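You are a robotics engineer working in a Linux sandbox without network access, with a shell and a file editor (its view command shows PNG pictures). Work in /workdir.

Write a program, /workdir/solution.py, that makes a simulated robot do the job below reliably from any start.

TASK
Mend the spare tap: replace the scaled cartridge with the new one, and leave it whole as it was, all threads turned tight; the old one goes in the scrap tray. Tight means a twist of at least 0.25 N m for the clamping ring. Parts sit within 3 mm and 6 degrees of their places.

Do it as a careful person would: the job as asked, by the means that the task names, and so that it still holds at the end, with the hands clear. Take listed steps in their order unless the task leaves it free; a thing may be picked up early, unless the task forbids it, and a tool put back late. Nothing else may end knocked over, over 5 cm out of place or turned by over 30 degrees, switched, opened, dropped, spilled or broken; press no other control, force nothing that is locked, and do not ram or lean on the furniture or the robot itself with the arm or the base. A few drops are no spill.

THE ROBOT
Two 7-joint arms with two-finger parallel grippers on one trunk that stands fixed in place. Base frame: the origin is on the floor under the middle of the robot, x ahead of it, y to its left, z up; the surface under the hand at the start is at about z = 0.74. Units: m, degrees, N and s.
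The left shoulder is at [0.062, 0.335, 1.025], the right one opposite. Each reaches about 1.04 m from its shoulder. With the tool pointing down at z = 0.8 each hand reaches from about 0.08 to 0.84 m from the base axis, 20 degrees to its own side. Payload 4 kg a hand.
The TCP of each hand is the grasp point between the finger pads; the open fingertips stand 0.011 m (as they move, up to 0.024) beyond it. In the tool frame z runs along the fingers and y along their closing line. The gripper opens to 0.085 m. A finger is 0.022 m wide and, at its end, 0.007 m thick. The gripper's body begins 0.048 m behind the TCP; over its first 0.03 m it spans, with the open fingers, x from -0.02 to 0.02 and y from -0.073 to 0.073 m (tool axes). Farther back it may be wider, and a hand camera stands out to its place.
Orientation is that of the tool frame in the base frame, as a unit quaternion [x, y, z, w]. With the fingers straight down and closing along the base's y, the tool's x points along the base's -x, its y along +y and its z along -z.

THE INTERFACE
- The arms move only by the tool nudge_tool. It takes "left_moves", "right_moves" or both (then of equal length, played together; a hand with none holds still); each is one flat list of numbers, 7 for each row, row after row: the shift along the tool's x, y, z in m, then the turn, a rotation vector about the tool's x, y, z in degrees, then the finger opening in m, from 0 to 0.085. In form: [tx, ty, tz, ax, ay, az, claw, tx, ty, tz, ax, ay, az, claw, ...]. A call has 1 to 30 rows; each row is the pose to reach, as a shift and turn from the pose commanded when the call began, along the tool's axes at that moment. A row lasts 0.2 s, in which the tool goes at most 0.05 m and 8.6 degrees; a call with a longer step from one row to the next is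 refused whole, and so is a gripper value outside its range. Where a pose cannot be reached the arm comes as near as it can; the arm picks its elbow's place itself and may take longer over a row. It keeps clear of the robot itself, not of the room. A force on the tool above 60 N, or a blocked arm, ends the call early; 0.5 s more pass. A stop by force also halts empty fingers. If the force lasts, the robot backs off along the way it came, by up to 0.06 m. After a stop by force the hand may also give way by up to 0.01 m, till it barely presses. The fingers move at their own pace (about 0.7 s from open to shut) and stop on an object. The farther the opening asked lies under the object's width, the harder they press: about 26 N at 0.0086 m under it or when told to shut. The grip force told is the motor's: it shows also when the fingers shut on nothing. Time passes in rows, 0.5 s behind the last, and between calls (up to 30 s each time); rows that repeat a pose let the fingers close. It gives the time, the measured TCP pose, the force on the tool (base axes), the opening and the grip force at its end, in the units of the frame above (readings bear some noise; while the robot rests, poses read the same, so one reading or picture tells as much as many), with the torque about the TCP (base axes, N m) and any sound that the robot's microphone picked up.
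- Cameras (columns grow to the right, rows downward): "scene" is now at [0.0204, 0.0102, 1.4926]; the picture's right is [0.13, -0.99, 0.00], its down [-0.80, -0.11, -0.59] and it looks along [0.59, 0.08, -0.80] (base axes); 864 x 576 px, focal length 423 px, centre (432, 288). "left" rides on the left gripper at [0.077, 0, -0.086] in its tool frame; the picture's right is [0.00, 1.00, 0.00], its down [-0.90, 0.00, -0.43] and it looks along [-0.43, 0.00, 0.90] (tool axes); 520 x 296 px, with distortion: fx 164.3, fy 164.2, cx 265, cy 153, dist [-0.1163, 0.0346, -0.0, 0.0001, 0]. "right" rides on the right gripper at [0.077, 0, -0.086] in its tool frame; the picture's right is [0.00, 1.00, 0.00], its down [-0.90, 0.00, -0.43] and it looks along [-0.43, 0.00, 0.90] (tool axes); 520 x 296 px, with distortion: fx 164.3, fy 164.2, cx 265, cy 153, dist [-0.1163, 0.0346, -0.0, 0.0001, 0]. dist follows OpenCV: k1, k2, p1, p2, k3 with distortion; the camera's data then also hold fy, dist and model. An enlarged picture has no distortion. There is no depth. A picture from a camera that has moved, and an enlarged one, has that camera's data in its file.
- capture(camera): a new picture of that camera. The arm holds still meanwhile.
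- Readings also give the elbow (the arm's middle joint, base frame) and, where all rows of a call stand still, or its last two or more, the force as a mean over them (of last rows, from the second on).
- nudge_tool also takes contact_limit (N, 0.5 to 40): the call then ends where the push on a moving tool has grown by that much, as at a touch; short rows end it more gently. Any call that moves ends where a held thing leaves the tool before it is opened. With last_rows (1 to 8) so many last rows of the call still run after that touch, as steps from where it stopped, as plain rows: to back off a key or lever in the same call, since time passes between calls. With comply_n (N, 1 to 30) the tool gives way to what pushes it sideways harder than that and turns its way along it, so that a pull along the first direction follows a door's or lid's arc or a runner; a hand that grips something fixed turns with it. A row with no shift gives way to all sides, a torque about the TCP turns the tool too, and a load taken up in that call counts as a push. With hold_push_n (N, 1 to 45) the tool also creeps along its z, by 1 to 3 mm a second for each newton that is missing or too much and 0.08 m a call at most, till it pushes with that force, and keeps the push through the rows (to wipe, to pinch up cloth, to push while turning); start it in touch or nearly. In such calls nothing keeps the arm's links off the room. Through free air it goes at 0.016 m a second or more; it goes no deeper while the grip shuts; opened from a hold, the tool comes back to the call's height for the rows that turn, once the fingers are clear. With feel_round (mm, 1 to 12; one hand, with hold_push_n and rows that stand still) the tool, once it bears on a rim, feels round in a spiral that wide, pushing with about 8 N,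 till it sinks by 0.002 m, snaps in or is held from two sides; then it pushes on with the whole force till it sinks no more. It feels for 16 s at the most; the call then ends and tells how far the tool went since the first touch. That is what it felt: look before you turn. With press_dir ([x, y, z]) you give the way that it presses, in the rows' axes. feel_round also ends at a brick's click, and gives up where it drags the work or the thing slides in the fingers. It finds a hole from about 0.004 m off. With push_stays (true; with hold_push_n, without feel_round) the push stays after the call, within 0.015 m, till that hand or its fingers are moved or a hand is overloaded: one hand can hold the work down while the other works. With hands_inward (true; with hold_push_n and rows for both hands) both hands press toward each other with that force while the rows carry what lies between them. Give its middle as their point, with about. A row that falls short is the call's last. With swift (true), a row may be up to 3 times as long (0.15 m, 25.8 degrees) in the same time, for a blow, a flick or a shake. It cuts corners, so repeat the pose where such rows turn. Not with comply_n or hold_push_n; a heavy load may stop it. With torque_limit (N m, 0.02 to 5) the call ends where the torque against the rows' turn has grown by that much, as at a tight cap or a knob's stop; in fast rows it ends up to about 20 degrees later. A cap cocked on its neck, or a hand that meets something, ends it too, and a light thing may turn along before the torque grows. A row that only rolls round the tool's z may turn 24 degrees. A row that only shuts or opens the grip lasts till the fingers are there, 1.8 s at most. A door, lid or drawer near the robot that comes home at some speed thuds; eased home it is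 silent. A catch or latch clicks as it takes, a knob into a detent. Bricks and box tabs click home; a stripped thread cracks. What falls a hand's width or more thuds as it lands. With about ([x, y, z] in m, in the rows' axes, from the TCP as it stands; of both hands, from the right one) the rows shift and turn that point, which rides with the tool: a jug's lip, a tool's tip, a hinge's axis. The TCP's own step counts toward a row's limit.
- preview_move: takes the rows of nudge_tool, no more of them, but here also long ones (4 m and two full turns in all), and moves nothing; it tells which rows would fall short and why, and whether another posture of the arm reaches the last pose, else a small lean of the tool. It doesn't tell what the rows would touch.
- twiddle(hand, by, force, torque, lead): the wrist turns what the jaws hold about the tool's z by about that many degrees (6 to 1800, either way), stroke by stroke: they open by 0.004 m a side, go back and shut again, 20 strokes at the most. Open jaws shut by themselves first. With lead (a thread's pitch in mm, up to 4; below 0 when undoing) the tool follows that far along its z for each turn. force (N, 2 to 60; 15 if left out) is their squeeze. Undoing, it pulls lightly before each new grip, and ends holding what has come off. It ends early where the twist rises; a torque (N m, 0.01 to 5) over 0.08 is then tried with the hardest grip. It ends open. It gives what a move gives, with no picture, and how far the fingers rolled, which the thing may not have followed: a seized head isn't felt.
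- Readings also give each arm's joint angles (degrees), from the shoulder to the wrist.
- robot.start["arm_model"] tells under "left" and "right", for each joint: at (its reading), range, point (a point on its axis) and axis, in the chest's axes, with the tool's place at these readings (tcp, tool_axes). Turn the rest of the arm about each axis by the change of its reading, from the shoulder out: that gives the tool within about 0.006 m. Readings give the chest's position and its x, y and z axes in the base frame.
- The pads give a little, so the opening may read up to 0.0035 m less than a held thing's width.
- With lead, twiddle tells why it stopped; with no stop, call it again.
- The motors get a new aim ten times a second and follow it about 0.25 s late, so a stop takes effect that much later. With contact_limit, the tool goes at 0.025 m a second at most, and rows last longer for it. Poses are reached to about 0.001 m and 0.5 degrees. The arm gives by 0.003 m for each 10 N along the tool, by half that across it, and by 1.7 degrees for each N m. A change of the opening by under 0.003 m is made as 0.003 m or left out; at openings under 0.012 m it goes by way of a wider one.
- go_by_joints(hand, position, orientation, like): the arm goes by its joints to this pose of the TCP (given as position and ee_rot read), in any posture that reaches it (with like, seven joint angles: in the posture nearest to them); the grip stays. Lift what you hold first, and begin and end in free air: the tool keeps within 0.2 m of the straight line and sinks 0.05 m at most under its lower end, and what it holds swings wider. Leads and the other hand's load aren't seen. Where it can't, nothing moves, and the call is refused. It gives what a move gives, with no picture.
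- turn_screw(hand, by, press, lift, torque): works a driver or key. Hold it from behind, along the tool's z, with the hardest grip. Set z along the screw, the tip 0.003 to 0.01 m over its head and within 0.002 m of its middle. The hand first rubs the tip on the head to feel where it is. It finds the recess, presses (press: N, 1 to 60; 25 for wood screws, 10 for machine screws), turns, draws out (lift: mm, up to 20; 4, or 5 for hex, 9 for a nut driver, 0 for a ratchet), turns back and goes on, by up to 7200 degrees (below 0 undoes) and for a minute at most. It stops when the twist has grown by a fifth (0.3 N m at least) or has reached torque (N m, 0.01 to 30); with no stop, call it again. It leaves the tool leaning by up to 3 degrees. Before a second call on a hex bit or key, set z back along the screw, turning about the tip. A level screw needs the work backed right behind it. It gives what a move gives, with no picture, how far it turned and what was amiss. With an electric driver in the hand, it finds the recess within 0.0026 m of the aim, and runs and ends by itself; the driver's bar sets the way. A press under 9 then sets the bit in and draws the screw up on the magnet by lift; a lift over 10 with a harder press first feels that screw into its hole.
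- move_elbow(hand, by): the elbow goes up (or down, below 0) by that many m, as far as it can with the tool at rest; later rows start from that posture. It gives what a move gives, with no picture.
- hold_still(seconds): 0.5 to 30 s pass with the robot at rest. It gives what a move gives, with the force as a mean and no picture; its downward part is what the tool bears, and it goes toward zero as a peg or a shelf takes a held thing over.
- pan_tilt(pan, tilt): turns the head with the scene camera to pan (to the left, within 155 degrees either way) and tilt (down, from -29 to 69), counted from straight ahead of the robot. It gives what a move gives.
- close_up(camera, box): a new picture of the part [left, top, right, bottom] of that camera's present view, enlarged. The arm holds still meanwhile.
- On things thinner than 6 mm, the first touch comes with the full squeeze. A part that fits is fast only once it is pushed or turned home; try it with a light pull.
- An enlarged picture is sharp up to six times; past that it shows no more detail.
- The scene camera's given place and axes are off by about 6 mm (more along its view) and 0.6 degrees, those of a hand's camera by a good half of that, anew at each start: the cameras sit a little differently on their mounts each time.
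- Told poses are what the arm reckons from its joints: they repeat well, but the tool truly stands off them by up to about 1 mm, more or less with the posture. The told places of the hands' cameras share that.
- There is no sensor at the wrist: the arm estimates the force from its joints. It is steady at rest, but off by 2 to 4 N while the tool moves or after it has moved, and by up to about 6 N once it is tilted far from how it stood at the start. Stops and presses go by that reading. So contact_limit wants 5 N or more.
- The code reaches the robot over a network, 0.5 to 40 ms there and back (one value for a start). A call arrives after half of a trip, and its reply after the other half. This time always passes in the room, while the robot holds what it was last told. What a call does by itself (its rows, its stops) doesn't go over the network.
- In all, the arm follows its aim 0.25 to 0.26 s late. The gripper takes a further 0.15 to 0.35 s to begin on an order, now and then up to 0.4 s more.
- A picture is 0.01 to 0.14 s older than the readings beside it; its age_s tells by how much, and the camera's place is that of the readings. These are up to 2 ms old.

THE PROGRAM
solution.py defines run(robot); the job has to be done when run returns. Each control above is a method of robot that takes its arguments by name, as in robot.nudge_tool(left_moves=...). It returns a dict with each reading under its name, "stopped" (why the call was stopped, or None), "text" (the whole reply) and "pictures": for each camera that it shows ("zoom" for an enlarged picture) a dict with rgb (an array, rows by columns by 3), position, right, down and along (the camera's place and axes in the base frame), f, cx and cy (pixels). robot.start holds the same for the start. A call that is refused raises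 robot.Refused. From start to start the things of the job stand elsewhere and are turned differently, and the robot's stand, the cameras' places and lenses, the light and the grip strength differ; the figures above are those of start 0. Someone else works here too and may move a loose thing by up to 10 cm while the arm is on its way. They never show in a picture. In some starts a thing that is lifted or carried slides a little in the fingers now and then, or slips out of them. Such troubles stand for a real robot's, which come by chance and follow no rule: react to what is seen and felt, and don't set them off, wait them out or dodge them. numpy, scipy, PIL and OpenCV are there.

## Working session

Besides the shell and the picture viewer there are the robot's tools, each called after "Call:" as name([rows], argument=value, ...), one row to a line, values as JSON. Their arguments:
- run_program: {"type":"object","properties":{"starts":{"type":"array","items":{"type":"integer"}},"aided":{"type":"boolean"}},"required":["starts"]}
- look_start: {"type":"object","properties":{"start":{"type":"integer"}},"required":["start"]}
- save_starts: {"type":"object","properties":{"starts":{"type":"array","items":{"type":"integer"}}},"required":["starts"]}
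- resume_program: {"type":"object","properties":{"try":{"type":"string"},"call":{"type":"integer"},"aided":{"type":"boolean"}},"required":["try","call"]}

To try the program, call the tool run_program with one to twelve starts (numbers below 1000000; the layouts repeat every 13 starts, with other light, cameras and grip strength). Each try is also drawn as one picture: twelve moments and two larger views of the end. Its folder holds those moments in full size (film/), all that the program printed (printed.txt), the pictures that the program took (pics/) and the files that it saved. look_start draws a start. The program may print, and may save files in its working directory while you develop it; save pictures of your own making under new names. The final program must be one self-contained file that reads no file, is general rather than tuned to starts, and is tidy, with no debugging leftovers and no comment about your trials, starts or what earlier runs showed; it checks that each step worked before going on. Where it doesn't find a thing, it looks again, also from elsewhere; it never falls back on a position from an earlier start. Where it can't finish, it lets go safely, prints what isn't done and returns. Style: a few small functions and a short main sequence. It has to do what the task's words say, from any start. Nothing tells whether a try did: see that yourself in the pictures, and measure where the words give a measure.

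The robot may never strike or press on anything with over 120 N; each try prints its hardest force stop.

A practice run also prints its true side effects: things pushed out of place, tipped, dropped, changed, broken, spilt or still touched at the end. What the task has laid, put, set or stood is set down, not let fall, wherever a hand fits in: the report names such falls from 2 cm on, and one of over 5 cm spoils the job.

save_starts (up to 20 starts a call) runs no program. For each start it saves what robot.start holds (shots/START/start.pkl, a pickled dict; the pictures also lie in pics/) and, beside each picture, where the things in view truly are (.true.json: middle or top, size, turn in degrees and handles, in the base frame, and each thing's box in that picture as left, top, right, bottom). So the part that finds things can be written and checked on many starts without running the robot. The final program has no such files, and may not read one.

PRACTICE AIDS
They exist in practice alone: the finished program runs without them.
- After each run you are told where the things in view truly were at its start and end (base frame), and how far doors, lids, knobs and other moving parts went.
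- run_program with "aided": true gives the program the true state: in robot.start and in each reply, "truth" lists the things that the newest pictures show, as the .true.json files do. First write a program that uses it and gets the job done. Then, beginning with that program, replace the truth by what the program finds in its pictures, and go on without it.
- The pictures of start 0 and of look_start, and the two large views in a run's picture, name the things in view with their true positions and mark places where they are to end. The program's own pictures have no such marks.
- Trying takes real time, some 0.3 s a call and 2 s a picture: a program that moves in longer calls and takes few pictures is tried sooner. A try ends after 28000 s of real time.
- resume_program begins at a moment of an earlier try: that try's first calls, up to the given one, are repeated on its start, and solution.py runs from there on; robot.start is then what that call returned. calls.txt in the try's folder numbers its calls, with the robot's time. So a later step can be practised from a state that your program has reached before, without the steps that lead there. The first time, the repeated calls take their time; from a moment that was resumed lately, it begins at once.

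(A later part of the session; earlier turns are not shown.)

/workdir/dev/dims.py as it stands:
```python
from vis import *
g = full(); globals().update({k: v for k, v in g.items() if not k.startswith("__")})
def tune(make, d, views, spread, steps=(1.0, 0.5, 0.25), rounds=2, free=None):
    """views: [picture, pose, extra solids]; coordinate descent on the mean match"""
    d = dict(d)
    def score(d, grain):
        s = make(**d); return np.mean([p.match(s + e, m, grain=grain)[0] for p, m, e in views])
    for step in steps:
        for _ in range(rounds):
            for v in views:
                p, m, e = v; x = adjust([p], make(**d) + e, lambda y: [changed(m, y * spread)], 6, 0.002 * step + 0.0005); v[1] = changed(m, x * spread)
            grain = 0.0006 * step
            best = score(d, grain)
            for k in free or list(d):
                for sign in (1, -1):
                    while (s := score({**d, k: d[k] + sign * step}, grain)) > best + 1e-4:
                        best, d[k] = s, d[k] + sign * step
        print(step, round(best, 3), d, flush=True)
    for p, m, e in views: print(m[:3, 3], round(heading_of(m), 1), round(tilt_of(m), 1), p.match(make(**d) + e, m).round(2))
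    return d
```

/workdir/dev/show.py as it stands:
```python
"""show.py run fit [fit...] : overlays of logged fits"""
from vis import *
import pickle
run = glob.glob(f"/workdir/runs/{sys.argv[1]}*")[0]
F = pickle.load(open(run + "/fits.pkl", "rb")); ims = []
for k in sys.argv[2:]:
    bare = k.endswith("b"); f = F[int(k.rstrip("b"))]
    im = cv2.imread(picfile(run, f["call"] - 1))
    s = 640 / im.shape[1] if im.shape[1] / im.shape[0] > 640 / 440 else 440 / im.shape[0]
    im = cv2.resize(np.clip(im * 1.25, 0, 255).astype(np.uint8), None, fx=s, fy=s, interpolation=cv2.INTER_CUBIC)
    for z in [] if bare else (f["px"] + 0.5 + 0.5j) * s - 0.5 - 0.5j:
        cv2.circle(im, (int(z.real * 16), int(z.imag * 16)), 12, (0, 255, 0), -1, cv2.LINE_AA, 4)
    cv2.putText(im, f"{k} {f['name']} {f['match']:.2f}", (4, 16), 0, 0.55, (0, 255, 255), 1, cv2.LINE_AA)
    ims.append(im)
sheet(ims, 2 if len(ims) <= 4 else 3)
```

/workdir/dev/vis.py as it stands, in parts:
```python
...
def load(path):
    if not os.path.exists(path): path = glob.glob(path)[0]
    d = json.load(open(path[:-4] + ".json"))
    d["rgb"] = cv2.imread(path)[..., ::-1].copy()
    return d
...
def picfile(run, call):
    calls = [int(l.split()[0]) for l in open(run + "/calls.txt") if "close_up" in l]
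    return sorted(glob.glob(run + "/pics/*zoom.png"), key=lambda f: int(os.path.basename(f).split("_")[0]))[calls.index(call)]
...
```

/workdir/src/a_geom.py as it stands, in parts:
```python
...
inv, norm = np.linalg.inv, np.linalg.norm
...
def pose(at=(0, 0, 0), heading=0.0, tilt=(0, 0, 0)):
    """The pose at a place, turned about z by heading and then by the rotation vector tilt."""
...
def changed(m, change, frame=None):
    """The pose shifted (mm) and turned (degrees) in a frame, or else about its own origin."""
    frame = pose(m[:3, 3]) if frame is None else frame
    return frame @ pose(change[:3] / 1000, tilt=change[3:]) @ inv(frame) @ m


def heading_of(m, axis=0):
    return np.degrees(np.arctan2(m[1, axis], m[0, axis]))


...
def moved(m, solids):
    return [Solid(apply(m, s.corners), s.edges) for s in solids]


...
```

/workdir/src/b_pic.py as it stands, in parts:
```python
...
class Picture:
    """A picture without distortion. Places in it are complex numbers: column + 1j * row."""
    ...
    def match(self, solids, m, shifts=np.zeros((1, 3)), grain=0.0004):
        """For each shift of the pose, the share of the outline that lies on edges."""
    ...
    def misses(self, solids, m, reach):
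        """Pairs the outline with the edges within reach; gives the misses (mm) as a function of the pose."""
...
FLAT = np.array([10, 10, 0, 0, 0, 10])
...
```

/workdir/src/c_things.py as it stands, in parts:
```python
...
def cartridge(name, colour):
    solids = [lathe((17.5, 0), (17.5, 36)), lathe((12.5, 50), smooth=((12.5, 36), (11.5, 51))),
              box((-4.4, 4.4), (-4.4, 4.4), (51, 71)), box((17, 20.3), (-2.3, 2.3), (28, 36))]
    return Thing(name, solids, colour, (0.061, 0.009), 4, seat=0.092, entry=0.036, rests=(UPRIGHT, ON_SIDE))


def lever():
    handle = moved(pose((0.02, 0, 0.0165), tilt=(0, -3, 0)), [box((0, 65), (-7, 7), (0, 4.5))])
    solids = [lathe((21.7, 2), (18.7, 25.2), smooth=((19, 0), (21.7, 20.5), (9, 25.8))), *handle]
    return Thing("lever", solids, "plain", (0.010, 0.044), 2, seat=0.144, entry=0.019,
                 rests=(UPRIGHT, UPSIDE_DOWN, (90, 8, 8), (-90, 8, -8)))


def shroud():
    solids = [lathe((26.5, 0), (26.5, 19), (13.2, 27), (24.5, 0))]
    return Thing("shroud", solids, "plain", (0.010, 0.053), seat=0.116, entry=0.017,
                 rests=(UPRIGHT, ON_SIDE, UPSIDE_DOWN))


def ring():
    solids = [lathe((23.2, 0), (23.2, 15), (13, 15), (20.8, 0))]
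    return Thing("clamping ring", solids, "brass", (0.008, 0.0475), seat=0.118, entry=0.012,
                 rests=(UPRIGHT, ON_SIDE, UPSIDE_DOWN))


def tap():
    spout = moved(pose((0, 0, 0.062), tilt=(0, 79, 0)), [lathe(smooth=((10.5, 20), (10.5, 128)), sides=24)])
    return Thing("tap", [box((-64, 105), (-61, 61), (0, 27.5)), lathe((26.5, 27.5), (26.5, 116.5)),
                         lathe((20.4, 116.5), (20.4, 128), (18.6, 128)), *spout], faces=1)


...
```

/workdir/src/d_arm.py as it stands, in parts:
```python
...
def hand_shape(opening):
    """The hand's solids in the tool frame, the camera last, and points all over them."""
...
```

```bash
cd /workdir; for r in 10 12; do echo == $r; grep -E "calibr|rise|turned|tight|idle|STEP|MISHAP|HOLD|put_on|hold_push|set down|LUG|elbow|reach" runs/018_start$r/log.txt | cut -c1-215 | uniq; done
```

```text
== 10
   0    0.0 STEP survey  real 0
   4    8.5 STEP calibrate  real 14
   8   21.0 rise -0.0008 tcp z 0.9415
  11   28.4    l p=[0.5948 0.1105 0.9675] h=89.9 tilt=0.3 err=[0. 0. 0.] F=[0.0, -0.3, -0.9] Tz=0.17 w=0.0847 wr=-84 q56=-45,89 {'elbow': 1} ['left hand out of reach, approached as far as the arm can: row 1']
  15   34.9    l p=[0.5959 0.1096 0.967 ] h=-90.3 tilt=0.4 err=[0. 0. 0.] F=[-0.5, -0.2, -1.7] Tz=0.32 w=0.0847 wr=65 q56=5,78 {'elbow': 1} ['left hand out of reach, approached as far as the arm can: row 1']
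  20   37.2 calibration [ 1.4139 -0.2701  4.1998  0.2782  0.0374 -0.0182] [0.5305 0.5699 0.5773]
  20   37.2 STEP lay_ready new cartridge real 45
  26   47.0 LUG [0.91, 0.0, 0.0, 0.0] heading -19.3 TRUE -35.0-90
  26   47.0 STEP take_off lever real 55
  36   64.4 set down lever high 0.0026
  38   66.6 STEP take_off shroud real 77
  46   81.7    l p=[ 0.4114 -0.0677  0.7919] h=-120.0 tilt=0.5 err=[0. 0. 0.] F=[0.3, -0.1, -1.0] Tz=0.25 w=0.0528 wr=61 q56=13,47 {'elbow': 1} ['left hand out of reach, approached as far as the arm can: row 1']
  47   84.2 set down shroud high -0.0001
  49   86.2 STEP unscrew clamping ring real 102
  56   99.2 turned -218 stopped False ring z 0.0009
  59  107.6    l p=[0.5934 0.1089 0.8897] h=-140.3 tilt=0.4 err=[0. 0. 0.] F=[-1.1, -1.7, -0.8] Tz=0.2 w=0.0616 wr=114 q56=5,66 {'elbow': 1} ['left hand out of reach, approached as far as the arm can: row 1']
  63  115.2 turned -269 stopped False ring z 0.0020
  66  123.0    l p=[0.5932 0.1092 0.891 ] h=-144.5 tilt=0.5 err=[0. 0. 0.] F=[-1.2, 1.7, -0.3] Tz=0.2 w=0.0616 wr=112 q56=15,68 {'elbow': 1} ['left hand out of reach, approached as far as the arm can: row 1']
  70  130.5 turned -267 stopped False ring z 0.0031
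  73  138.7    l p=[0.5932 0.1084 0.8926] h=-148.1 tilt=0.3 err=[0. 0. 0.] F=[1.8, -0.1, -2.0] Tz=0.26 w=0.0616 wr=122 q56=5,66 {'elbow': 1} ['left hand out of reach, approached as far as the arm can: row 1']
  79  147.7 turned -277 stopped False ring z 0.0043
  82  155.2    l p=[0.5933 0.1086 0.8939] h=-140.3 tilt=0.5 err=[0. 0. 0.] F=[-0.1, -0.3, -0.1] Tz=0.19 w=0.0616 wr=107 q56=16,67 {'elbow': 1} ['left hand out of reach, approached as far as the arm can: row 1']
  87  163.1 turned -262 stopped False ring z 0.0046
  88  164.0 STEP take_off clamping ring real 225
  91  173.5    l p=[ 0.4118 -0.1873  0.7951] h=-118.4 tilt=0.4 err=[0. 0. 0.] F=[0.3, 0.3, -1.8] Tz=0.24 w=0.0471 wr=66 q56=-6,61 {'elbow': 1} ['left hand out of reach, approached as far as the arm can: row 1']
  92  176.1 set down clamping ring high -0.0017
  94  178.1 STEP scrap scaled cartridge real 249
 103  193.8 set down scaled cartridge high -0.0002
 105  196.0 STEP insert new cartridge real 272
 112  206.8 MISHAP the new cartridge slipped out of the hand
 126  238.2    r p=[0.4167 0.2218 0.7912] h=112.3 tilt=59.9 err=[0. 0. 0.] F=[-2.9, -1.7, -4.3] Tz=-0.27 w=0.0338 wr=-141 q56=-77,55 {'elbow': 1} ['right hand out of reach, approached as far as the arm can: row 1']
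 127  240.9 set down new cartridge high -0.0014
 134  254.7 LUG [0.85, 0.0, 0.0, 0.0] heading -1.1 TRUE -101.0-90
 141  267.2    l p=[0.5929 0.1078 0.9663] h=0.3 tilt=0.4 err=[0. 0. 0.] F=[0.8, -0.3, -1.3] Tz=0.18 w=0.0087 wr=-18 q56=-8,78 {'elbow': 1} ['left hand out of reach, approached as far as the arm can: row 1']
 142  267.2 HOLD new cartridge shift [-0.7  0.2  7.1] turn [-0.1 -0.2 -0.7] now [-0.7  0.5 84.3]
 146  272.4 put_on new cartridge high -0.0033 off [-0.0011  0.0003]
 148  274.6 STEP screw_on clamping ring real 368
 150  280.8    l p=[ 0.4131 -0.188   0.801 ] h=-119.7 tilt=0.3 err=[0. 0. 0.] F=[-0.1, 0.4, 1.1] Tz=0.27 w=0.068 wr=59 q56=8,62 {'elbow': 1} ['left hand out of reach, approached as far as the arm can: row 1']
 156  290.3 HOLD clamping ring shift [-1.  -0.2  1.7] turn [ 0.   0.  -0.1] now [-1.1 -0.2 24.3]
 160  294.9 put_on clamping ring high 0.0032 off [0.0003 0.0004]
 163  302.5    l p=[0.5924 0.1086 0.8926] h=127.5 tilt=0.6 err=[0. 0. 0.] F=[-0.4, -1.9, -0.3] Tz=0.23 w=0.0616 wr=-142 q56=-12,67 {'elbow': 1} ['left hand out of reach, approached as far as the arm can: row 1']
 173  310.2 idle 0.24 grip 42.1
 174  315.3 turned 291 stopped False ring z 0.0034
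 175  316.5 turned 43 stopped False ring z 0.0032
 178  324.6    l p=[0.5931 0.1084 0.8913] h=92.9 tilt=0.3 err=[0. 0. 0.] F=[1.3, -0.2, -2.6] Tz=0.19 w=0.0616 wr=-103 q56=-18,67 {'elbow': 1} ['left hand out of reach, approached as far as the arm can: row 1']
 183  332.6 turned 258 stopped False ring z 0.0022
 184  333.8 turned 44 stopped False ring z 0.0020
 187  342.1    l p=[0.5929 0.1097 0.8896] h=93.6 tilt=0.2 err=[0. 0. 0.] F=[1.1, 0.6, -0.2] Tz=0.19 w=0.0612 wr=-104 q56=-17,67 {'elbow': 1} ['left hand out of reach, approached as far as the arm can: row 1']
 194  351.3 turned 259 stopped False ring z 0.0009
 195  352.5 turned 43 stopped False ring z 0.0007
 198  360.8    l p=[0.593  0.1091 0.8889] h=94.9 tilt=0.1 err=[0. 0. 0.] F=[1.3, 0.5, -1.5] Tz=0.23 w=0.0616 wr=-105 q56=-19,68 {'elbow': 1} ['left hand out of reach, approached as far as the arm can: row 1']
 203  370.0 turned 147 stopped True ring z 0.0001
 210  375.2 turned 7 stopped True ring z 0.0001
 214  378.1 tight after 1091
 216  380.1 STEP press_on shroud real 535
 218  385.6    l p=[ 0.4118 -0.0671  0.8011] h=-120.3 tilt=0.1 err=[0. 0. 0.] F=[0.9, 0.5, -2.5] Tz=0.27 w=0.0737 wr=73 q56=-1,48 {'elbow': 1} ['left hand out of reach, approached as far as the arm can: row 1']
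 224  394.5 HOLD shroud shift [-0.8 -0.5  1.9] turn [-0.  -0.4  0. ] now [-0.4 -0.6 24.5]
 228  399.2 put_on shroud high -0.0003 off [0.0005 0.0003]
 229  400.7    l p=[0.593  0.1094 0.8856] h=-120.1 tilt=0.4 err= F=[-4.0, 3.6, 24.5] Tz=0.19 w=0.0528 wr=99 q56=-1,65 {'hold_push_n': 25, 'about': [-0.0004477842412252686, -0.0006156986082696547, 0.0245464009507258]
 231  403.6 STEP press_on lever real 564
 238  416.4 HOLD lever shift [-1.7  0.   3. ] turn [-0.  -4.1  0.8] now [-2.   0.  26.4]
 242  421.0 put_on lever high 0.0002 off [-0.0001 -0.0002]
 243  422.5    l p=[0.593  0.1087 0.9167] h=-89.2 tilt=3.9 err= F=[-4.6, 4.9, 23.4] Tz=0.23 w=0.0441 wr=73 q56=-8,67 {'hold_push_n': 25, 'about': [-0.0019899380340507936, 2.7721925726531538e-05, 0.026438627082784327
 245  424.9 STEP inspect  real 591
== 12
   0    0.0 STEP survey  real 0
   4    8.6 STEP calibrate  real 17
   5   18.0    r p=[ 0.6999 -0.0922  0.9946] h=89.8 tilt=0.6 err=[-9.5 -5.3 16.6] F=[1.6, -1.2, -2.5] Tz=-0.11 w=0.0 wr=-68 q56=38,110  ['right hand out of reach, approached as far as the arm can: row 20 (row 20: jo
   6   18.8    r p=[ 0.7029 -0.0902  0.9853] h=90.3 tilt=0.5 err=[-6.5 -3.3  7.3] F=[2.9, -1.6, -1.4] Tz=-0.16 w=0.0 wr=-68 q56=38,109  ['right hand out of reach, approached as far as the arm can: row 1 (row 1: join
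   9   22.2 rise -0.0006 tcp z 0.9417
  19   34.1 calibration [ 1.5287 -2.1313  4.7939  0.142  -0.2917 -0.1905] [0.5732 0.5697 0.6164]
  19   34.1 STEP lay_ready new cartridge real 42
  21   39.0    r p=[ 0.4934 -0.3054  0.9701] h=72.0 tilt=0.3 err=[0. 0. 0.] F=[1.8, -1.4, -1.8] Tz=-0.21 w=0.0851 wr=-61 q56=8,65 {'elbow': 1} ['right hand out of reach, approached as far as the arm can: row 1']
  24   43.6    r p=[ 0.4879 -0.3083  0.8284] h=71.4 tilt=0.3 err=[0. 0. 0.] F=[1.5, -1.9, -1.4] Tz=-0.08 w=0.0851 wr=-57 q56=13,41 {'elbow': 1} ['right hand out of reach, approached as far as the arm can: row 1']
  29   51.8    r p=[ 0.4886 -0.3095  0.8282] h=71.7 tilt=0.2 err=[0. 0. 0.] F=[0.3, -1.6, -2.4] Tz=-0.05 w=0.0851 wr=-57 q56=13,41 {'elbow': 1} ['right hand out of reach, approached as far as the arm can: row 1']
  38   74.2    l p=[ 0.5182 -0.0775  0.7925] h=-144.5 tilt=59.9 err=[0. 0. 0.] F=[2.2, 2.7, 1.6] Tz=-0.03 w=0.0372 wr=124 q56=-44,106 {'elbow': 1} ['left hand out of reach, approached as far as the arm can: row 1']
  39   76.8 set down new cartridge high 0.0008
  44   89.0    r p=[ 0.5097 -0.1587  0.9692] h=88.8 tilt=0.0 err=[0. 0. 0.] F=[1.7, -2.3, -3.7] Tz=-0.23 w=0.0851 wr=-63 q56=6,68 {'elbow': 1} ['right hand out of reach, approached as far as the arm can: row 1']
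  51   99.1 LUG [0.94, 0.0, 0.0, 0.0] heading 7.2 TRUE 25.0-90
  51   99.1 STEP take_off lever real 102
  59  116.0 set down lever high -0.0002
  61  118.3 STEP take_off shroud real 127
  69  134.6 set down shroud high -0.0002
  71  136.6 STEP unscrew clamping ring real 151
  78  148.1 turned -89 stopped False ring z 0.0004
  81  156.5    r p=[ 0.694  -0.089   0.8902] h=-117.4 tilt=0.3 err=[0. 0. 0.] F=[0.2, -0.6, -0.7] Tz=-0.17 w=0.0616 wr=130 q56=-23,85 {'elbow': 1} ['right hand out of reach, approached as far as the arm can: row 1']
  88  166.9 turned -285 stopped False ring z 0.0016
  91  175.2    r p=[ 0.6936 -0.0896  0.8909] h=-120.0 tilt=0.2 err=[0. 0. 0.] F=[0.2, -0.1, -3.2] Tz=-0.21 w=0.0616 wr=138 q56=-8,84 {'elbow': 1} ['right hand out of reach, approached as far as the arm can: row 1']
  95  183.6 turned -293 stopped False ring z 0.0028
  98  191.8    r p=[ 0.6936 -0.0895  0.8929] h=-119.0 tilt=0.1 err=[0. 0. 0.] F=[-1.4, -0.5, -2.6] Tz=-0.24 w=0.0607 wr=137 q56=-8,85 {'elbow': 1} ['right hand out of reach, approached as far as the arm can: row 1']
 103  201.2 turned -292 stopped False ring z 0.0040
 106  209.3    r p=[ 0.6935 -0.09    0.893 ] h=-118.5 tilt=0.1 err=[0. 0. 0.] F=[1.8, -0.5, -2.4] Tz=-0.17 w=0.0607 wr=136 q56=-8,84 {'elbow': 1} ['right hand out of reach, approached as far as the arm can: row 1']
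 110  217.7 turned -291 stopped False ring z 0.0046
 111  218.6 STEP take_off clamping ring real 277
 113  224.9    r p=[0.5101 0.1263 0.7932] h=112.8 tilt=0.1 err=[0. 0. 0.] F=[0.1, -1.4, -3.2] Tz=-0.02 w=0.0475 wr=-60 q56=14,65 {'elbow': 1} ['right hand out of reach, approached as far as the arm can: row 1']
 114  227.4 set down clamping ring high -0.0010
 116  229.5 STEP scrap scaled cartridge real 294
 127  246.4 set down scaled cartridge high 0.0001
 129  248.5 STEP insert new cartridge real 321
 131  252.8    r p=[ 0.5084 -0.0835  0.8564] h=115.5 tilt=0.3 err=[0. 0. 0.] F=[0.0, -2.2, -3.2] Tz=-0.05 w=0.0293 wr=-84 q56=4,53 {'elbow': 1} ['right hand out of reach, approached as far as the arm can: row 1']
 137  260.6 HOLD new cartridge shift [-0.8  0.4  2.8] turn [-0.2  0.3  0.6] now [-0.6  0.3 79.9]
 141  265.9 put_on new cartridge high -0.0024 off [-0.    -0.001]
 143  268.2 STEP screw_on clamping ring real 346
 150  281.7 HOLD clamping ring shift [-0.7  0.6  1.9] turn [-0.  -0.1  0. ] now [-0.6  0.6 26. ]
 154  286.3 put_on clamping ring high 0.0023 off [ 0.0001 -0.0007]
 157  290.7    r p=[ 0.6937 -0.0888  0.8939] h=176.9 tilt=0.4 err=[0. 0. 0.] F=[1.1, -2.8, -2.1] Tz=-0.21 w=0.0612 wr=-152 q56=10,84 {'elbow': 1} ['right hand out of reach, approached as far as the arm can: row 1']
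 164  296.4 idle -0.17 grip 26.3
 165  304.5 turned 302 stopped False ring z 0.0034
 168  313.1    r p=[ 0.6934 -0.0886  0.8915] h=160.9 tilt=0.4 err=[0. 0. 0.] F=[0.6, -2.3, -2.7] Tz=-0.2 w=0.0616 wr=-136 q56=10,84 {'elbow': 1} ['right hand out of reach, approached as far as the arm can: row 1']
 174  323.5 turned 291 stopped False ring z 0.0022
 177  332.1    r p=[ 0.6936 -0.0889  0.8907] h=160.0 tilt=0.3 err=[0. 0. 0.] F=[1.3, -1.4, -3.4] Tz=-0.17 w=0.0616 wr=-134 q56=15,84 {'elbow': 1} ['right hand out of reach, approached as far as the arm can: row 1']
 181  344.2 turned 251 stopped True ring z 0.0011
 190  351.1 turned 39 stopped False ring z 0.0009
 193  359.6    r p=[ 0.6934 -0.0888  0.8901] h=160.0 tilt=0.2 err=[0. 0. 0.] F=[0.9, -0.7, -3.6] Tz=-0.28 w=0.0616 wr=-134 q56=14,84 {'elbow': 1} ['right hand out of reach, approached as far as the arm can: row 1']
 200  366.1 turned 77 stopped False ring z 0.0006
 201  371.3 turned 121 stopped True ring z 0.0001
 204  373.5 tight after 1081
 206  375.7 STEP press_on shroud real 524
 208  381.6    r p=[0.5096 0.0075 0.8024] h=89.6 tilt=0.1 err=[0. 0. 0.] F=[0.2, 0.7, -1.3] Tz=-0.15 w=0.0737 wr=-68 q56=-21,55 {'elbow': 1} ['right hand out of reach, approached as far as the arm can: row 1']
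 209  381.6 MISHAP the shroud is not where it was
 211  386.3    r p=[ 0.5193 -0.0698  0.969 ] h=96.5 tilt=0.0 err=[0. 0. 0.] F=[1.2, 1.0, -2.2] Tz=-0.26 w=0.0737 wr=-70 q56=-4,72 {'elbow': 1} ['right hand out of reach, approached as far as the arm can: row 1']
 221  404.3 HOLD shroud shift [-0.7  0.2  1.5] turn [ 0.  -0.   0.3] now [-0.5  0.1 23.4]
 225  408.9 put_on shroud high -0.0003 off [0.0001 0.    ]
 226  410.4    r p=[ 0.6938 -0.0885  0.8839] h=89.5 tilt=0.4 err= F=[-6.2, -4.4, 23.2] Tz=0.05 w=0.0532 wr=-70 q56=-4,82 {'hold_push_n': 25, 'about': [-0.0004771270010886647, 0.00012914602480218473, 0.02338136598964
 227  412.9    r p=[ 0.6941 -0.0882  0.8829] h=89.6 tilt=0.5 err= F=[-6.1, -4.0, 27.8] Tz=0.03 w=0.0528 wr=-71 q56=-4,83 {'hold_push_n': 30, 'about': [-0.0004771270010886508, 0.00012914602480229576, 0.02338136598964
 230  420.7 set down shroud high -0.0021
 232  422.7 MISHAP the shroud did not snap home
 239  433.0 HOLD shroud shift [-0.9  0.3  1.4] turn [0.1 0.1 0.3] now [-1.   0.3 23.3]
 243  437.6 put_on shroud high -0.0005 off [-0.0001 -0.0001]
 244  439.1    r p=[ 0.6937 -0.0884  0.883 ] h=89.7 tilt=0.4 err= F=[-9.3, -3.7, 23.4] Tz=0.18 w=0.0528 wr=-70 q56=-2,82 {'hold_push_n': 25, 'about': [-0.000981347638022545, 0.0002850830802209048, 0.0232714116303354
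 246  442.1 STEP press_on lever real 614
 253  454.9 HOLD lever shift [-0.7  0.3  2.1] turn [ 0.  -0.5 -0.1] now [-0.9  0.3 25.7]
 257  459.7 put_on lever high -0.0003 off [-0.     -0.0005]
 258  461.2    r p=[ 0.6937 -0.0887  0.9104] h=90.1 tilt=0.5 err= F=[-6.2, -2.2, 17.0] Tz=-0.38 w=0.044 wr=-70 q56=-1,86 {'hold_push_n': 25, 'about': [-0.0008530931048247176, 0.0002964007347537878, 0.025661674806479
 260  464.1 STEP inspect  real 644
```

```bash
cd /workdir/dev; python3 show.py 018_start5 6 7 8 9; cp /tmp/m.png /tmp/m1.png; cat > t7.py <<'E'
from dims import *
import pickle
T = dict(tap=tap(), lever=lever(), shroud=shroud(), ring=ring(), old=cartridge("scaled cartridge", "plain"), new=cartridge("new cartridge", "blue"))
N = {t.name: t for t in T.values()}
def shape(f, skip=()): return [s for i, s in enumerate(N["tap"].solids) if i not in skip] + [s for n, m in f["fitted"].items() if n not in skip for s in moved(m, N[n].solids)]
def pic(run, f, side):
    p = Picture(load(picfile(run, f["call"] - 1))); h = f["hands"][side]
    if abs(h[0][2, 3] - p.camera[2, 3] + 0.086) < 0.006: p.screens = moved(h[0], hand_shape(round(h[1], 3))[0][:-2])
    return p
def solve(run, fs, side, label, z, skip=()):
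    ps = [pic(run, f, side) for f in fs]; shapes = [shape(f, skip) for f in fs]
    m0 = fs[-1]["pose"].copy(); m0 = pose((*m0[:2, 3], z), heading_of(m0))
    def error(x): return changed(np.eye(4), x[:6] * (2, 2, 3, .3, .3, .3))
    def poses(x): return [p.camera @ inv(error(x)) @ inv(p.camera) @ changed(m0, x[6:] @ np.diag(FLAT)[FLAT > 0]) for p in ps]
    x = np.zeros(9)
    for within in np.geomspace(0.007, 0.0007, 8):
        ms = [p.misses(s, m, within) for p, s, m in zip(ps, shapes, poses(x))]
        x = least_squares(lambda y: np.concatenate([f(m) for f, m in zip(ms, poses(y))] + [y]), x, method="lm", max_nfev=30).x
    print(label, (x[:6] * (2, 2, 3, .3, .3, .3)).round(2), changed(m0, x[6:] @ np.diag(FLAT)[FLAT > 0])[:3, 3], np.array([p.match(s, m)[0] for p, s, m in zip(ps, shapes, poses(x))]).round(2))
for name, side, z in (("018_start10", 0, 0.7472), ("018_start12", 1, 0.7474)):
    run = "/workdir/runs/" + name; F = pickle.load(open(run + "/fits.pkl", "rb"))
    taps = [f for f in F if f["name"] == "tap" and not any(h[2] for h in f["hands"])]
    print(name)
    solve(run, taps[2:5], side, "calib", z)
    solve(run, taps[2:5], side, "calib no granite", z, (0,))
    solve(run, taps[2:5], side, "calib no spout", z, (3,))
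    solve(run, taps[6:13], side, "late", z)
    solve(run, taps[6:13], side, "late no granite", z, (0,))
E
OMP_NUM_THREADS=1 python3 t7.py
```

```text
018_start10
calib [ 1.42 -0.33  4.23  0.26  0.04 -0.01] [0.5933 0.1091 0.7472] [0.53 0.57 0.58]
calib no granite [ 1.46 -0.43  3.61  0.22  0.02 -0.03] [0.5933 0.1091 0.7472] [0.49 0.57 0.59]
calib no spout [ 1.43 -0.35  4.21  0.25  0.04 -0.01] [0.5933 0.1091 0.7472] [0.55 0.57 0.58]
late [ 1.39  0.31  3.54  0.41 -0.08 -0.08] [0.5937 0.109  0.7472] [0.53 0.56 0.67 0.67 0.66 0.68 0.6 ]
late no granite [ 1.58 -0.94  2.97 -0.06 -0.02 -0.07] [0.5932 0.109  0.7472] [0.47 0.54 0.61 0.6  0.59 0.62 0.58]
018_start12
calib [ 1.54 -2.17  4.79  0.15 -0.29 -0.19] [ 0.6937 -0.0894  0.7474] [0.58 0.57 0.62]
calib no granite [ 1.51 -2.15  4.13  0.14 -0.29 -0.19] [ 0.6936 -0.0895  0.7474] [0.56 0.55 0.61]
calib no spout [ 1.55 -2.17  4.8   0.15 -0.29 -0.19] [ 0.6937 -0.0894  0.7474] [0.58 0.57 0.62]
late [ 1.28 -2.32  4.43  0.03 -0.26 -0.24] [ 0.6937 -0.0895  0.7474] [0.57 0.58 0.63 0.65 0.65 0.65 0.6 ]
late no granite [ 1.42 -3.19  3.71 -0.32 -0.34 -0.24] [ 0.6936 -0.0897  0.7474] [0.53 0.54 0.6  0.62 0.6  0.61 0.58]
```

View /tmp/m1.png

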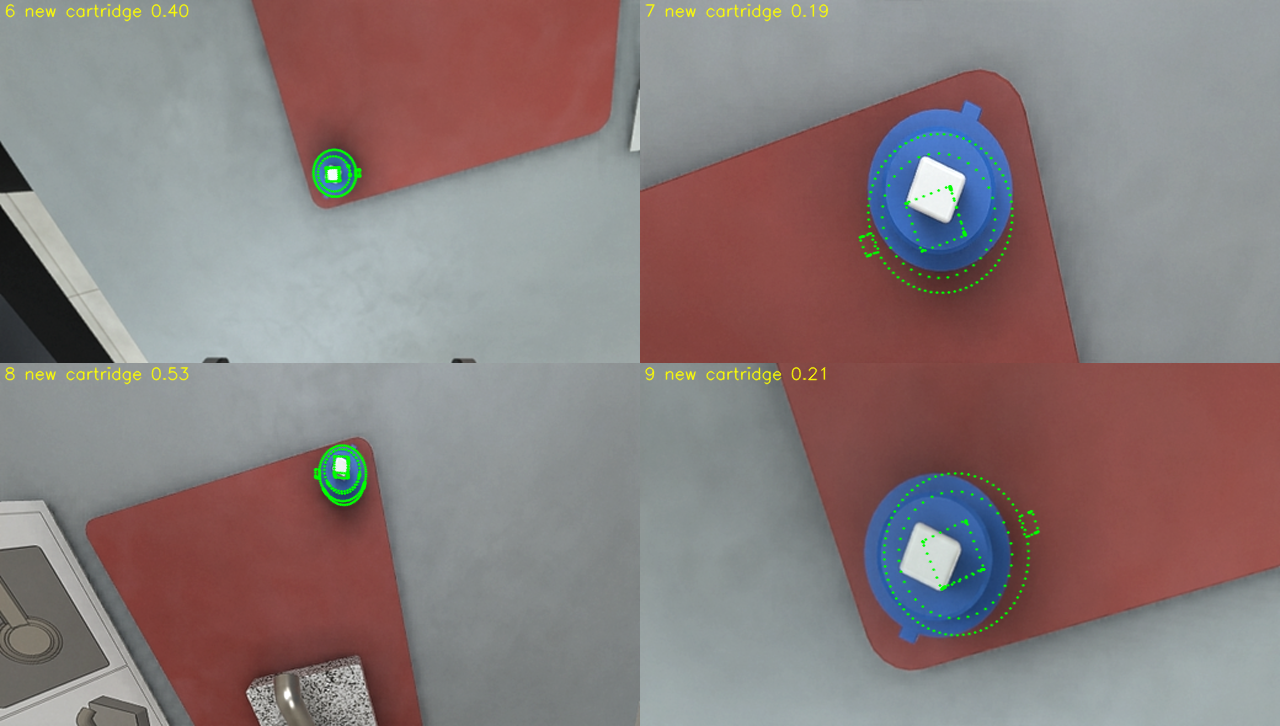

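```bash
cd /workdir && wc -l src/*.py && cat src/a_geom.py src/b_pic.py
```

```text
  155 src/a_geom.py
  141 src/b_pic.py
   72 src/c_things.py
  152 src/d_arm.py
   93 src/e_job.py
  212 src/f_find.py
  128 src/g_handle.py
  228 src/h_steps.py
   52 src/z_dev.py
 1233 total
"""Replace the cartridge of a mixer tap.

Things are found by fitting the outlines of simple solid models to the edges in the pictures.
A pose is a 4 x 4 matrix. A thing's frame lies in the middle of its foot, with z up its axis and
x along its lug, arm or spout.
"""
import functools
import itertools

import cv2
import numpy as np
from scipy.ndimage import maximum_filter1d
from scipy.optimize import least_squares
from scipy.spatial import ConvexHull, cKDTree
from scipy.spatial.transform import Rotation

inv, norm = np.linalg.inv, np.linalg.norm


class Mishap(Exception):
    """A step went wrong and may be tried again."""


class Stuck(Exception):
    """The job cannot go on."""


# ------------------------------------------------------------------ poses

def pose(at=(0, 0, 0), heading=0.0, tilt=(0, 0, 0)):
    """The pose at a place, turned about z by heading and then by the rotation vector tilt."""
    m = np.eye(4)
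    m[:3, :3] = (Rotation.from_rotvec(tilt, degrees=True)
                 * Rotation.from_euler("z", heading, degrees=True)).as_matrix()
    m[:3, 3] = at
    return m


def up(height):
    return pose((0, 0, height))


def apply(m, points):
    return points @ m[:3, :3].T + m[:3, 3]


def changed(m, change, frame=None):
    """The pose shifted (mm) and turned (degrees) in a frame, or else about its own origin."""
    frame = pose(m[:3, 3]) if frame is None else frame
    return frame @ pose(change[:3] / 1000, tilt=change[3:]) @ inv(frame) @ m


def heading_of(m, axis=0):
    return np.degrees(np.arctan2(m[1, axis], m[0, axis]))


def tilt_of(m):
    return np.degrees(np.arccos(np.clip(m[2, 2], -1, 1)))


def angle_between(a, b):
    return np.degrees(Rotation.from_matrix(a[:3, :3].T @ b[:3, :3]).magnitude())


def gap(a, b):
    """The level distance between two poses."""
    return norm(a[:2, 3] - b[:2, 3])


def wrap(angle):
    return (angle + 180) % 360 - 180


def grid(xs, ys):
    return np.array([(x, y, 0) for x in xs for y in ys], float)


FLIP = pose(tilt=(180, 0, 0))


# ------------------------------------------------------------------ shapes, with sizes in mm

class Solid:
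    """A convex piece: its corners, its faces and the pairs of corners joined by a sharp edge."""

    def __init__(self, corners, edges):
        self.corners = corners
        self.edges = {tuple(sorted(e)) for e in edges}
        self.faces = np.unique(ConvexHull(corners).equations.round(6), axis=0)


def lathe(*rims, smooth=(), sides=36, stretch=(0, 0)):
    """A round solid from its sharp rims and its smooth ones, each as (radius, height).
    Stretched, it is a block with rounded corners."""
    angles = (np.arange(sides) + 0.5) * 2 * np.pi / sides
    circle = np.transpose([np.cos(angles), np.sin(angles)])
    corners = [(*(r * way + stretch * np.sign(way)), z) for r, z in rims + smooth for way in circle]
    return Solid(np.array(corners) / 1000,
                 [(k * sides + i, k * sides + (i + 1) % sides) for k in range(len(rims)) for i in range(sides)])


def box(xs, ys, zs):
    return Solid(np.array(list(itertools.product(xs, ys, zs))) / 1000,
                 [(i, i | bit) for i in range(8) for bit in (1, 2, 4) if not i & bit])


def moved(m, solids):
    return [Solid(apply(m, s.corners), s.edges) for s in solids]


def dotted(ends, spacing):
    """Points along the lines between pairs of ends, with the lines' directions."""
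    starts, steps = ends[:, 0], ends[:, 1] - ends[:, 0]
    counts = np.maximum(1, np.round(norm(steps, axis=1) / spacing)).astype(int)
    shares = np.concatenate([(np.arange(n) + 0.5) / n for n in counts])
    starts, steps = np.repeat(starts, counts, 0), np.repeat(steps, counts, 0)
    return starts + shares[:, None] * steps, steps / norm(steps, axis=1, keepdims=True)


def skin(solids):
    """Points all over the solids' surfaces."""
    points = [s.corners for s in solids]
    for s in solids:
        ranges = [np.linspace(a, b, 2 + int((b - a) / 0.006)) for a, b in zip(s.corners.min(0), s.corners.max(0))]
        lattice = np.array(list(itertools.product(*ranges)))
        depth = -(lattice @ s.faces[:, :3].T + s.faces[:, 3]).max(1)
        points.append(lattice[(depth > -1e-5) & (depth < 0.004)])
    return np.concatenate(points)


def hidden(solids, points, eye):
    """Which of the points one of the solids hides from the eye."""
    covered = np.zeros(len(points), bool)
    for s in solids:
        outside = points @ s.faces[:, :3].T + s.faces[:, 3] + 0.0002
        rate = (eye - points) @ s.faces[:, :3].T + 1e-12
        enters = np.where(rate < 0, -outside / rate, 0).max(1).clip(0)
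        leaves = np.where(rate > 0, -outside / rate, 1).min(1)
        covered |= enters < leaves
    return covered


def outline(solids, eye, spacing):
    """Points and directions of the edges and silhouettes that are seen from the eye."""
    ends = []
    for s in solids:
        rays = s.corners - eye
        view = Rotation.align_vectors([[0, 0, 1]], [rays.mean(0)])[0].apply(rays)
        silhouette = ConvexHull(view[:, :2] / view[:, 2:]).simplices
        ends.append(s.corners[list(s.edges | {tuple(sorted(e)) for e in silhouette})])
    points, ways = dotted(np.concatenate(ends), spacing)
    seen = ~hidden(solids, points, eye)
    return points[seen], ways[seen]


# ------------------------------------------------------------------ pictures

def camera_pose(shot):
    m = pose(shot["position"])
    m[:3, :3] = Rotation.from_matrix(np.transpose([shot["right"], shot["down"], shot["along"]])).as_matrix()
    return m


def edges_of(rgb):
    """Thin edges as complex numbers: the length is their strength, the angle twice their normal's."""
    soft = cv2.GaussianBlur(rgb.astype(np.float32), (0, 0), 1.3)
    gx, gy = (cv2.Sobel(soft, -1, *d) for d in ((1, 0), (0, 1)))
    gx, gy = (g - 0.5 * g.mean(2, keepdims=True) for g in (gx, gy))
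    twice = ((gx + 1j * gy) ** 2).sum(2)
    slope = np.sqrt(twice) * 40
    floor = np.clip(2 * np.percentile(abs(slope), 25), 100, 200)
    thin = cv2.Canny(slope.real.astype(np.int16), slope.imag.astype(np.int16), floor, floor, L2gradient=True)
    return (thin > 0) * twice / (abs(twice) + (floor / 20) ** 2)


def colours_of(rgb):
    hue, saturation, _ = cv2.split(cv2.cvtColor(cv2.blur(rgb, (3, 3)).astype(np.float32), cv2.COLOR_RGB2HSV))
    masks = {"red": (abs(wrap(hue - 2)) < 14) & (saturation > 0.33),
             "brass": (abs(hue - 45) < 20) & (saturation > 0.58),
             "blue": (abs(hue - 220) < 25) & (saturation > 0.4)}
    masks["plain"] = ~np.any(list(masks.values()), 0)
    return masks


class Picture:
    """A picture without distortion. Places in it are complex numbers: column + 1j * row."""

    def __init__(self, shot, mount_error=np.eye(4)):
        self.rgb, self.call, self.told = shot["rgb"], STATE["pic"], camera_pose(shot)  #dev
        self.camera = camera_pose(shot) @ mount_error
        self.f, self.centre = shot["f"], complex(shot["cx"] - 0.5, shot["cy"] - 0.5)
        self.edges, self.colours = edges_of(shot["rgb"]), colours_of(shot["rgb"])
        self.blurred = {}
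        self.screens = []

    def pixels(self, points):
        seen = apply(inv(self.camera), points)
        return (seen[..., 0] + 1j * seen[..., 1]) / np.maximum(seen[..., 2], 1e-3) * self.f + self.centre

    def scale(self, points):
        """Pixels to the metre at these points."""
        return self.f / norm(points.reshape(-1, 3).mean(0) - self.camera[:3, 3])

    def normals(self, points, ways):
        run = self.pixels(points + 1e-4 * ways) - self.pixels(points)
        return 1j * run / (abs(run) + 1e-12)

    def colour(self, name, points):
        return sample(self.colours[name].astype(np.float32), np.atleast_2d(self.pixels(points)))

    def blank(self, points):
        """Rub out the edges where these points are seen."""
        at, mask = self.pixels(points), np.zeros(self.edges.shape, np.uint8)
        cv2.fillConvexPoly(mask, cv2.convexHull(np.transpose([at.real, at.imag]).astype(np.int32)), 1)
        self.edges[cv2.dilate(mask, np.ones((5, 5))) > 0] = 0
        self.blurred = {}

    def strength(self, at, normals, blur):
        """How nearly each place lies on an edge with that normal, up to 1."""
        blur = max(1, round(blur))
        if blur not in self.blurred:
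            parts = np.dstack([self.edges.real, self.edges.imag]).astype(np.float32)
            self.blurred[blur] = cv2.GaussianBlur(parts, (0, 0), blur) * blur * 2.5
        found, wanted = sample(self.blurred[blur], at), normals ** 2
        return np.minimum(found[..., 0] * wanted.real + found[..., 1] * wanted.imag, 1)

    def outline(self, solids, m, spacing=0.0015):
        """The part of the outline that this picture shows, and the share of it that nothing screens."""
        eye = self.camera[:3, 3]
        points, ways = outline(solids, apply(inv(m), eye), spacing)
        points, ways = apply(m, points), ways @ m[:3, :3].T
        at, (rows, columns) = self.pixels(points), self.edges.shape
        shown = (at.real > 0) & (at.real < columns) & (at.imag > 0) & (at.imag < rows)
        clear = shown & ~hidden(self.screens, points, eye)
        return points[clear], ways[clear], clear.sum() / max(shown.sum(), 1)

    def match(self, solids, m, shifts=np.zeros((1, 3)), grain=0.0004):
        """For each shift of the pose, the share of the outline that lies on edges."""
        points, ways, share = self.outline(solids, m, max(grain, 0.0015))
        if len(points) < 40:
            return np.zeros(len(shifts))
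        every = 1 + len(points) // 200 if len(shifts) > 1 else 1
        points, ways = points[::every], ways[::every]
        return self.strength(self.pixels(points + shifts[:, None]), self.normals(points, ways),
                             grain * self.scale(points)).mean(1) * min(1, share / 0.6)

    def misses(self, solids, m, reach):
        """Pairs the outline with the edges within reach; gives the misses (mm) as a function of the pose."""
        points, ways, _ = self.outline(solids, m)
        if not len(points):
            return lambda _: []
        normals, scale, offsets = self.normals(points, ways), self.scale(points), np.linspace(-1, 1, 25)
        probes = self.pixels(points)[:, None] + normals[:, None] * offsets * max(reach * scale, 2)
        strength = self.strength(probes, normals[:, None], 1) * np.exp(-1.5 * offsets ** 2)
        goals = probes[np.arange(len(points)), strength.argmax(1)]
        weights, own = strength.max(1).clip(0) * 1000 / scale, apply(inv(m), points)
        return lambda new: weights * ((self.pixels(apply(new, own)) - goals) / normals).real


def sample(image, at):
    return cv2.remap(image, at.real.astype(np.float32), at.imag.astype(np.float32), cv2.INTER_LINEAR)


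def adjust(pictures, solids, poses, count, reach):
    """The unknowns x, each expected within about 1, for which poses(x) suits the pictures best."""
    x = np.zeros(count)
    for within in np.geomspace(reach, 0.0007, 6):
        misses = [p.misses(solids, m, within) for p, m in zip(pictures, poses(x))]
        x = least_squares(lambda y: np.concatenate([f(m) for f, m in zip(misses, poses(y))] + [y]), x,
                          method="lm", max_nfev=2 * count + 2).x
    return x


def fit(picture, solids, guesses, radius, spread, grain=0.0015, frame=None):
    """(match, pose) of the best fit. Each guess is slid about within the radius in steps of grain,
    and the best few are refined, by about as much as spread gives for each shift and turn."""
    steps = np.arange(-round(radius / grain), round(radius / grain) + 1) * grain
    shifts, rough, fine = grid(steps, steps), [], []
    for m in guesses:
        match = picture.match(solids, m, shifts, grain)
        for _ in range(2):
            best = match.argmax()
            rough.append((match[best], pose(shifts[best]) @ m))
            match[norm(shifts - shifts[best], axis=1) < 3 * grain] = -1
    for _, m in sorted(rough, key=lambda r: -r[0])[:3 + len(guesses) // 40]:
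        x = adjust([picture], solids, lambda y: [changed(m, y * spread, frame)], 6, 1.7 * grain)
        m = changed(m, x * spread, frame)
        fine.append((picture.match(solids, m)[0], m))
    return max(fine, key=lambda f: f[0])


FLAT = np.array([10, 10, 0, 0, 0, 10])
UNEVEN = np.array([10, 10, 2, 4, 4, 10])
IN_HAND = np.array([3, 0.3, 2, 0.3, 3, 3])
```

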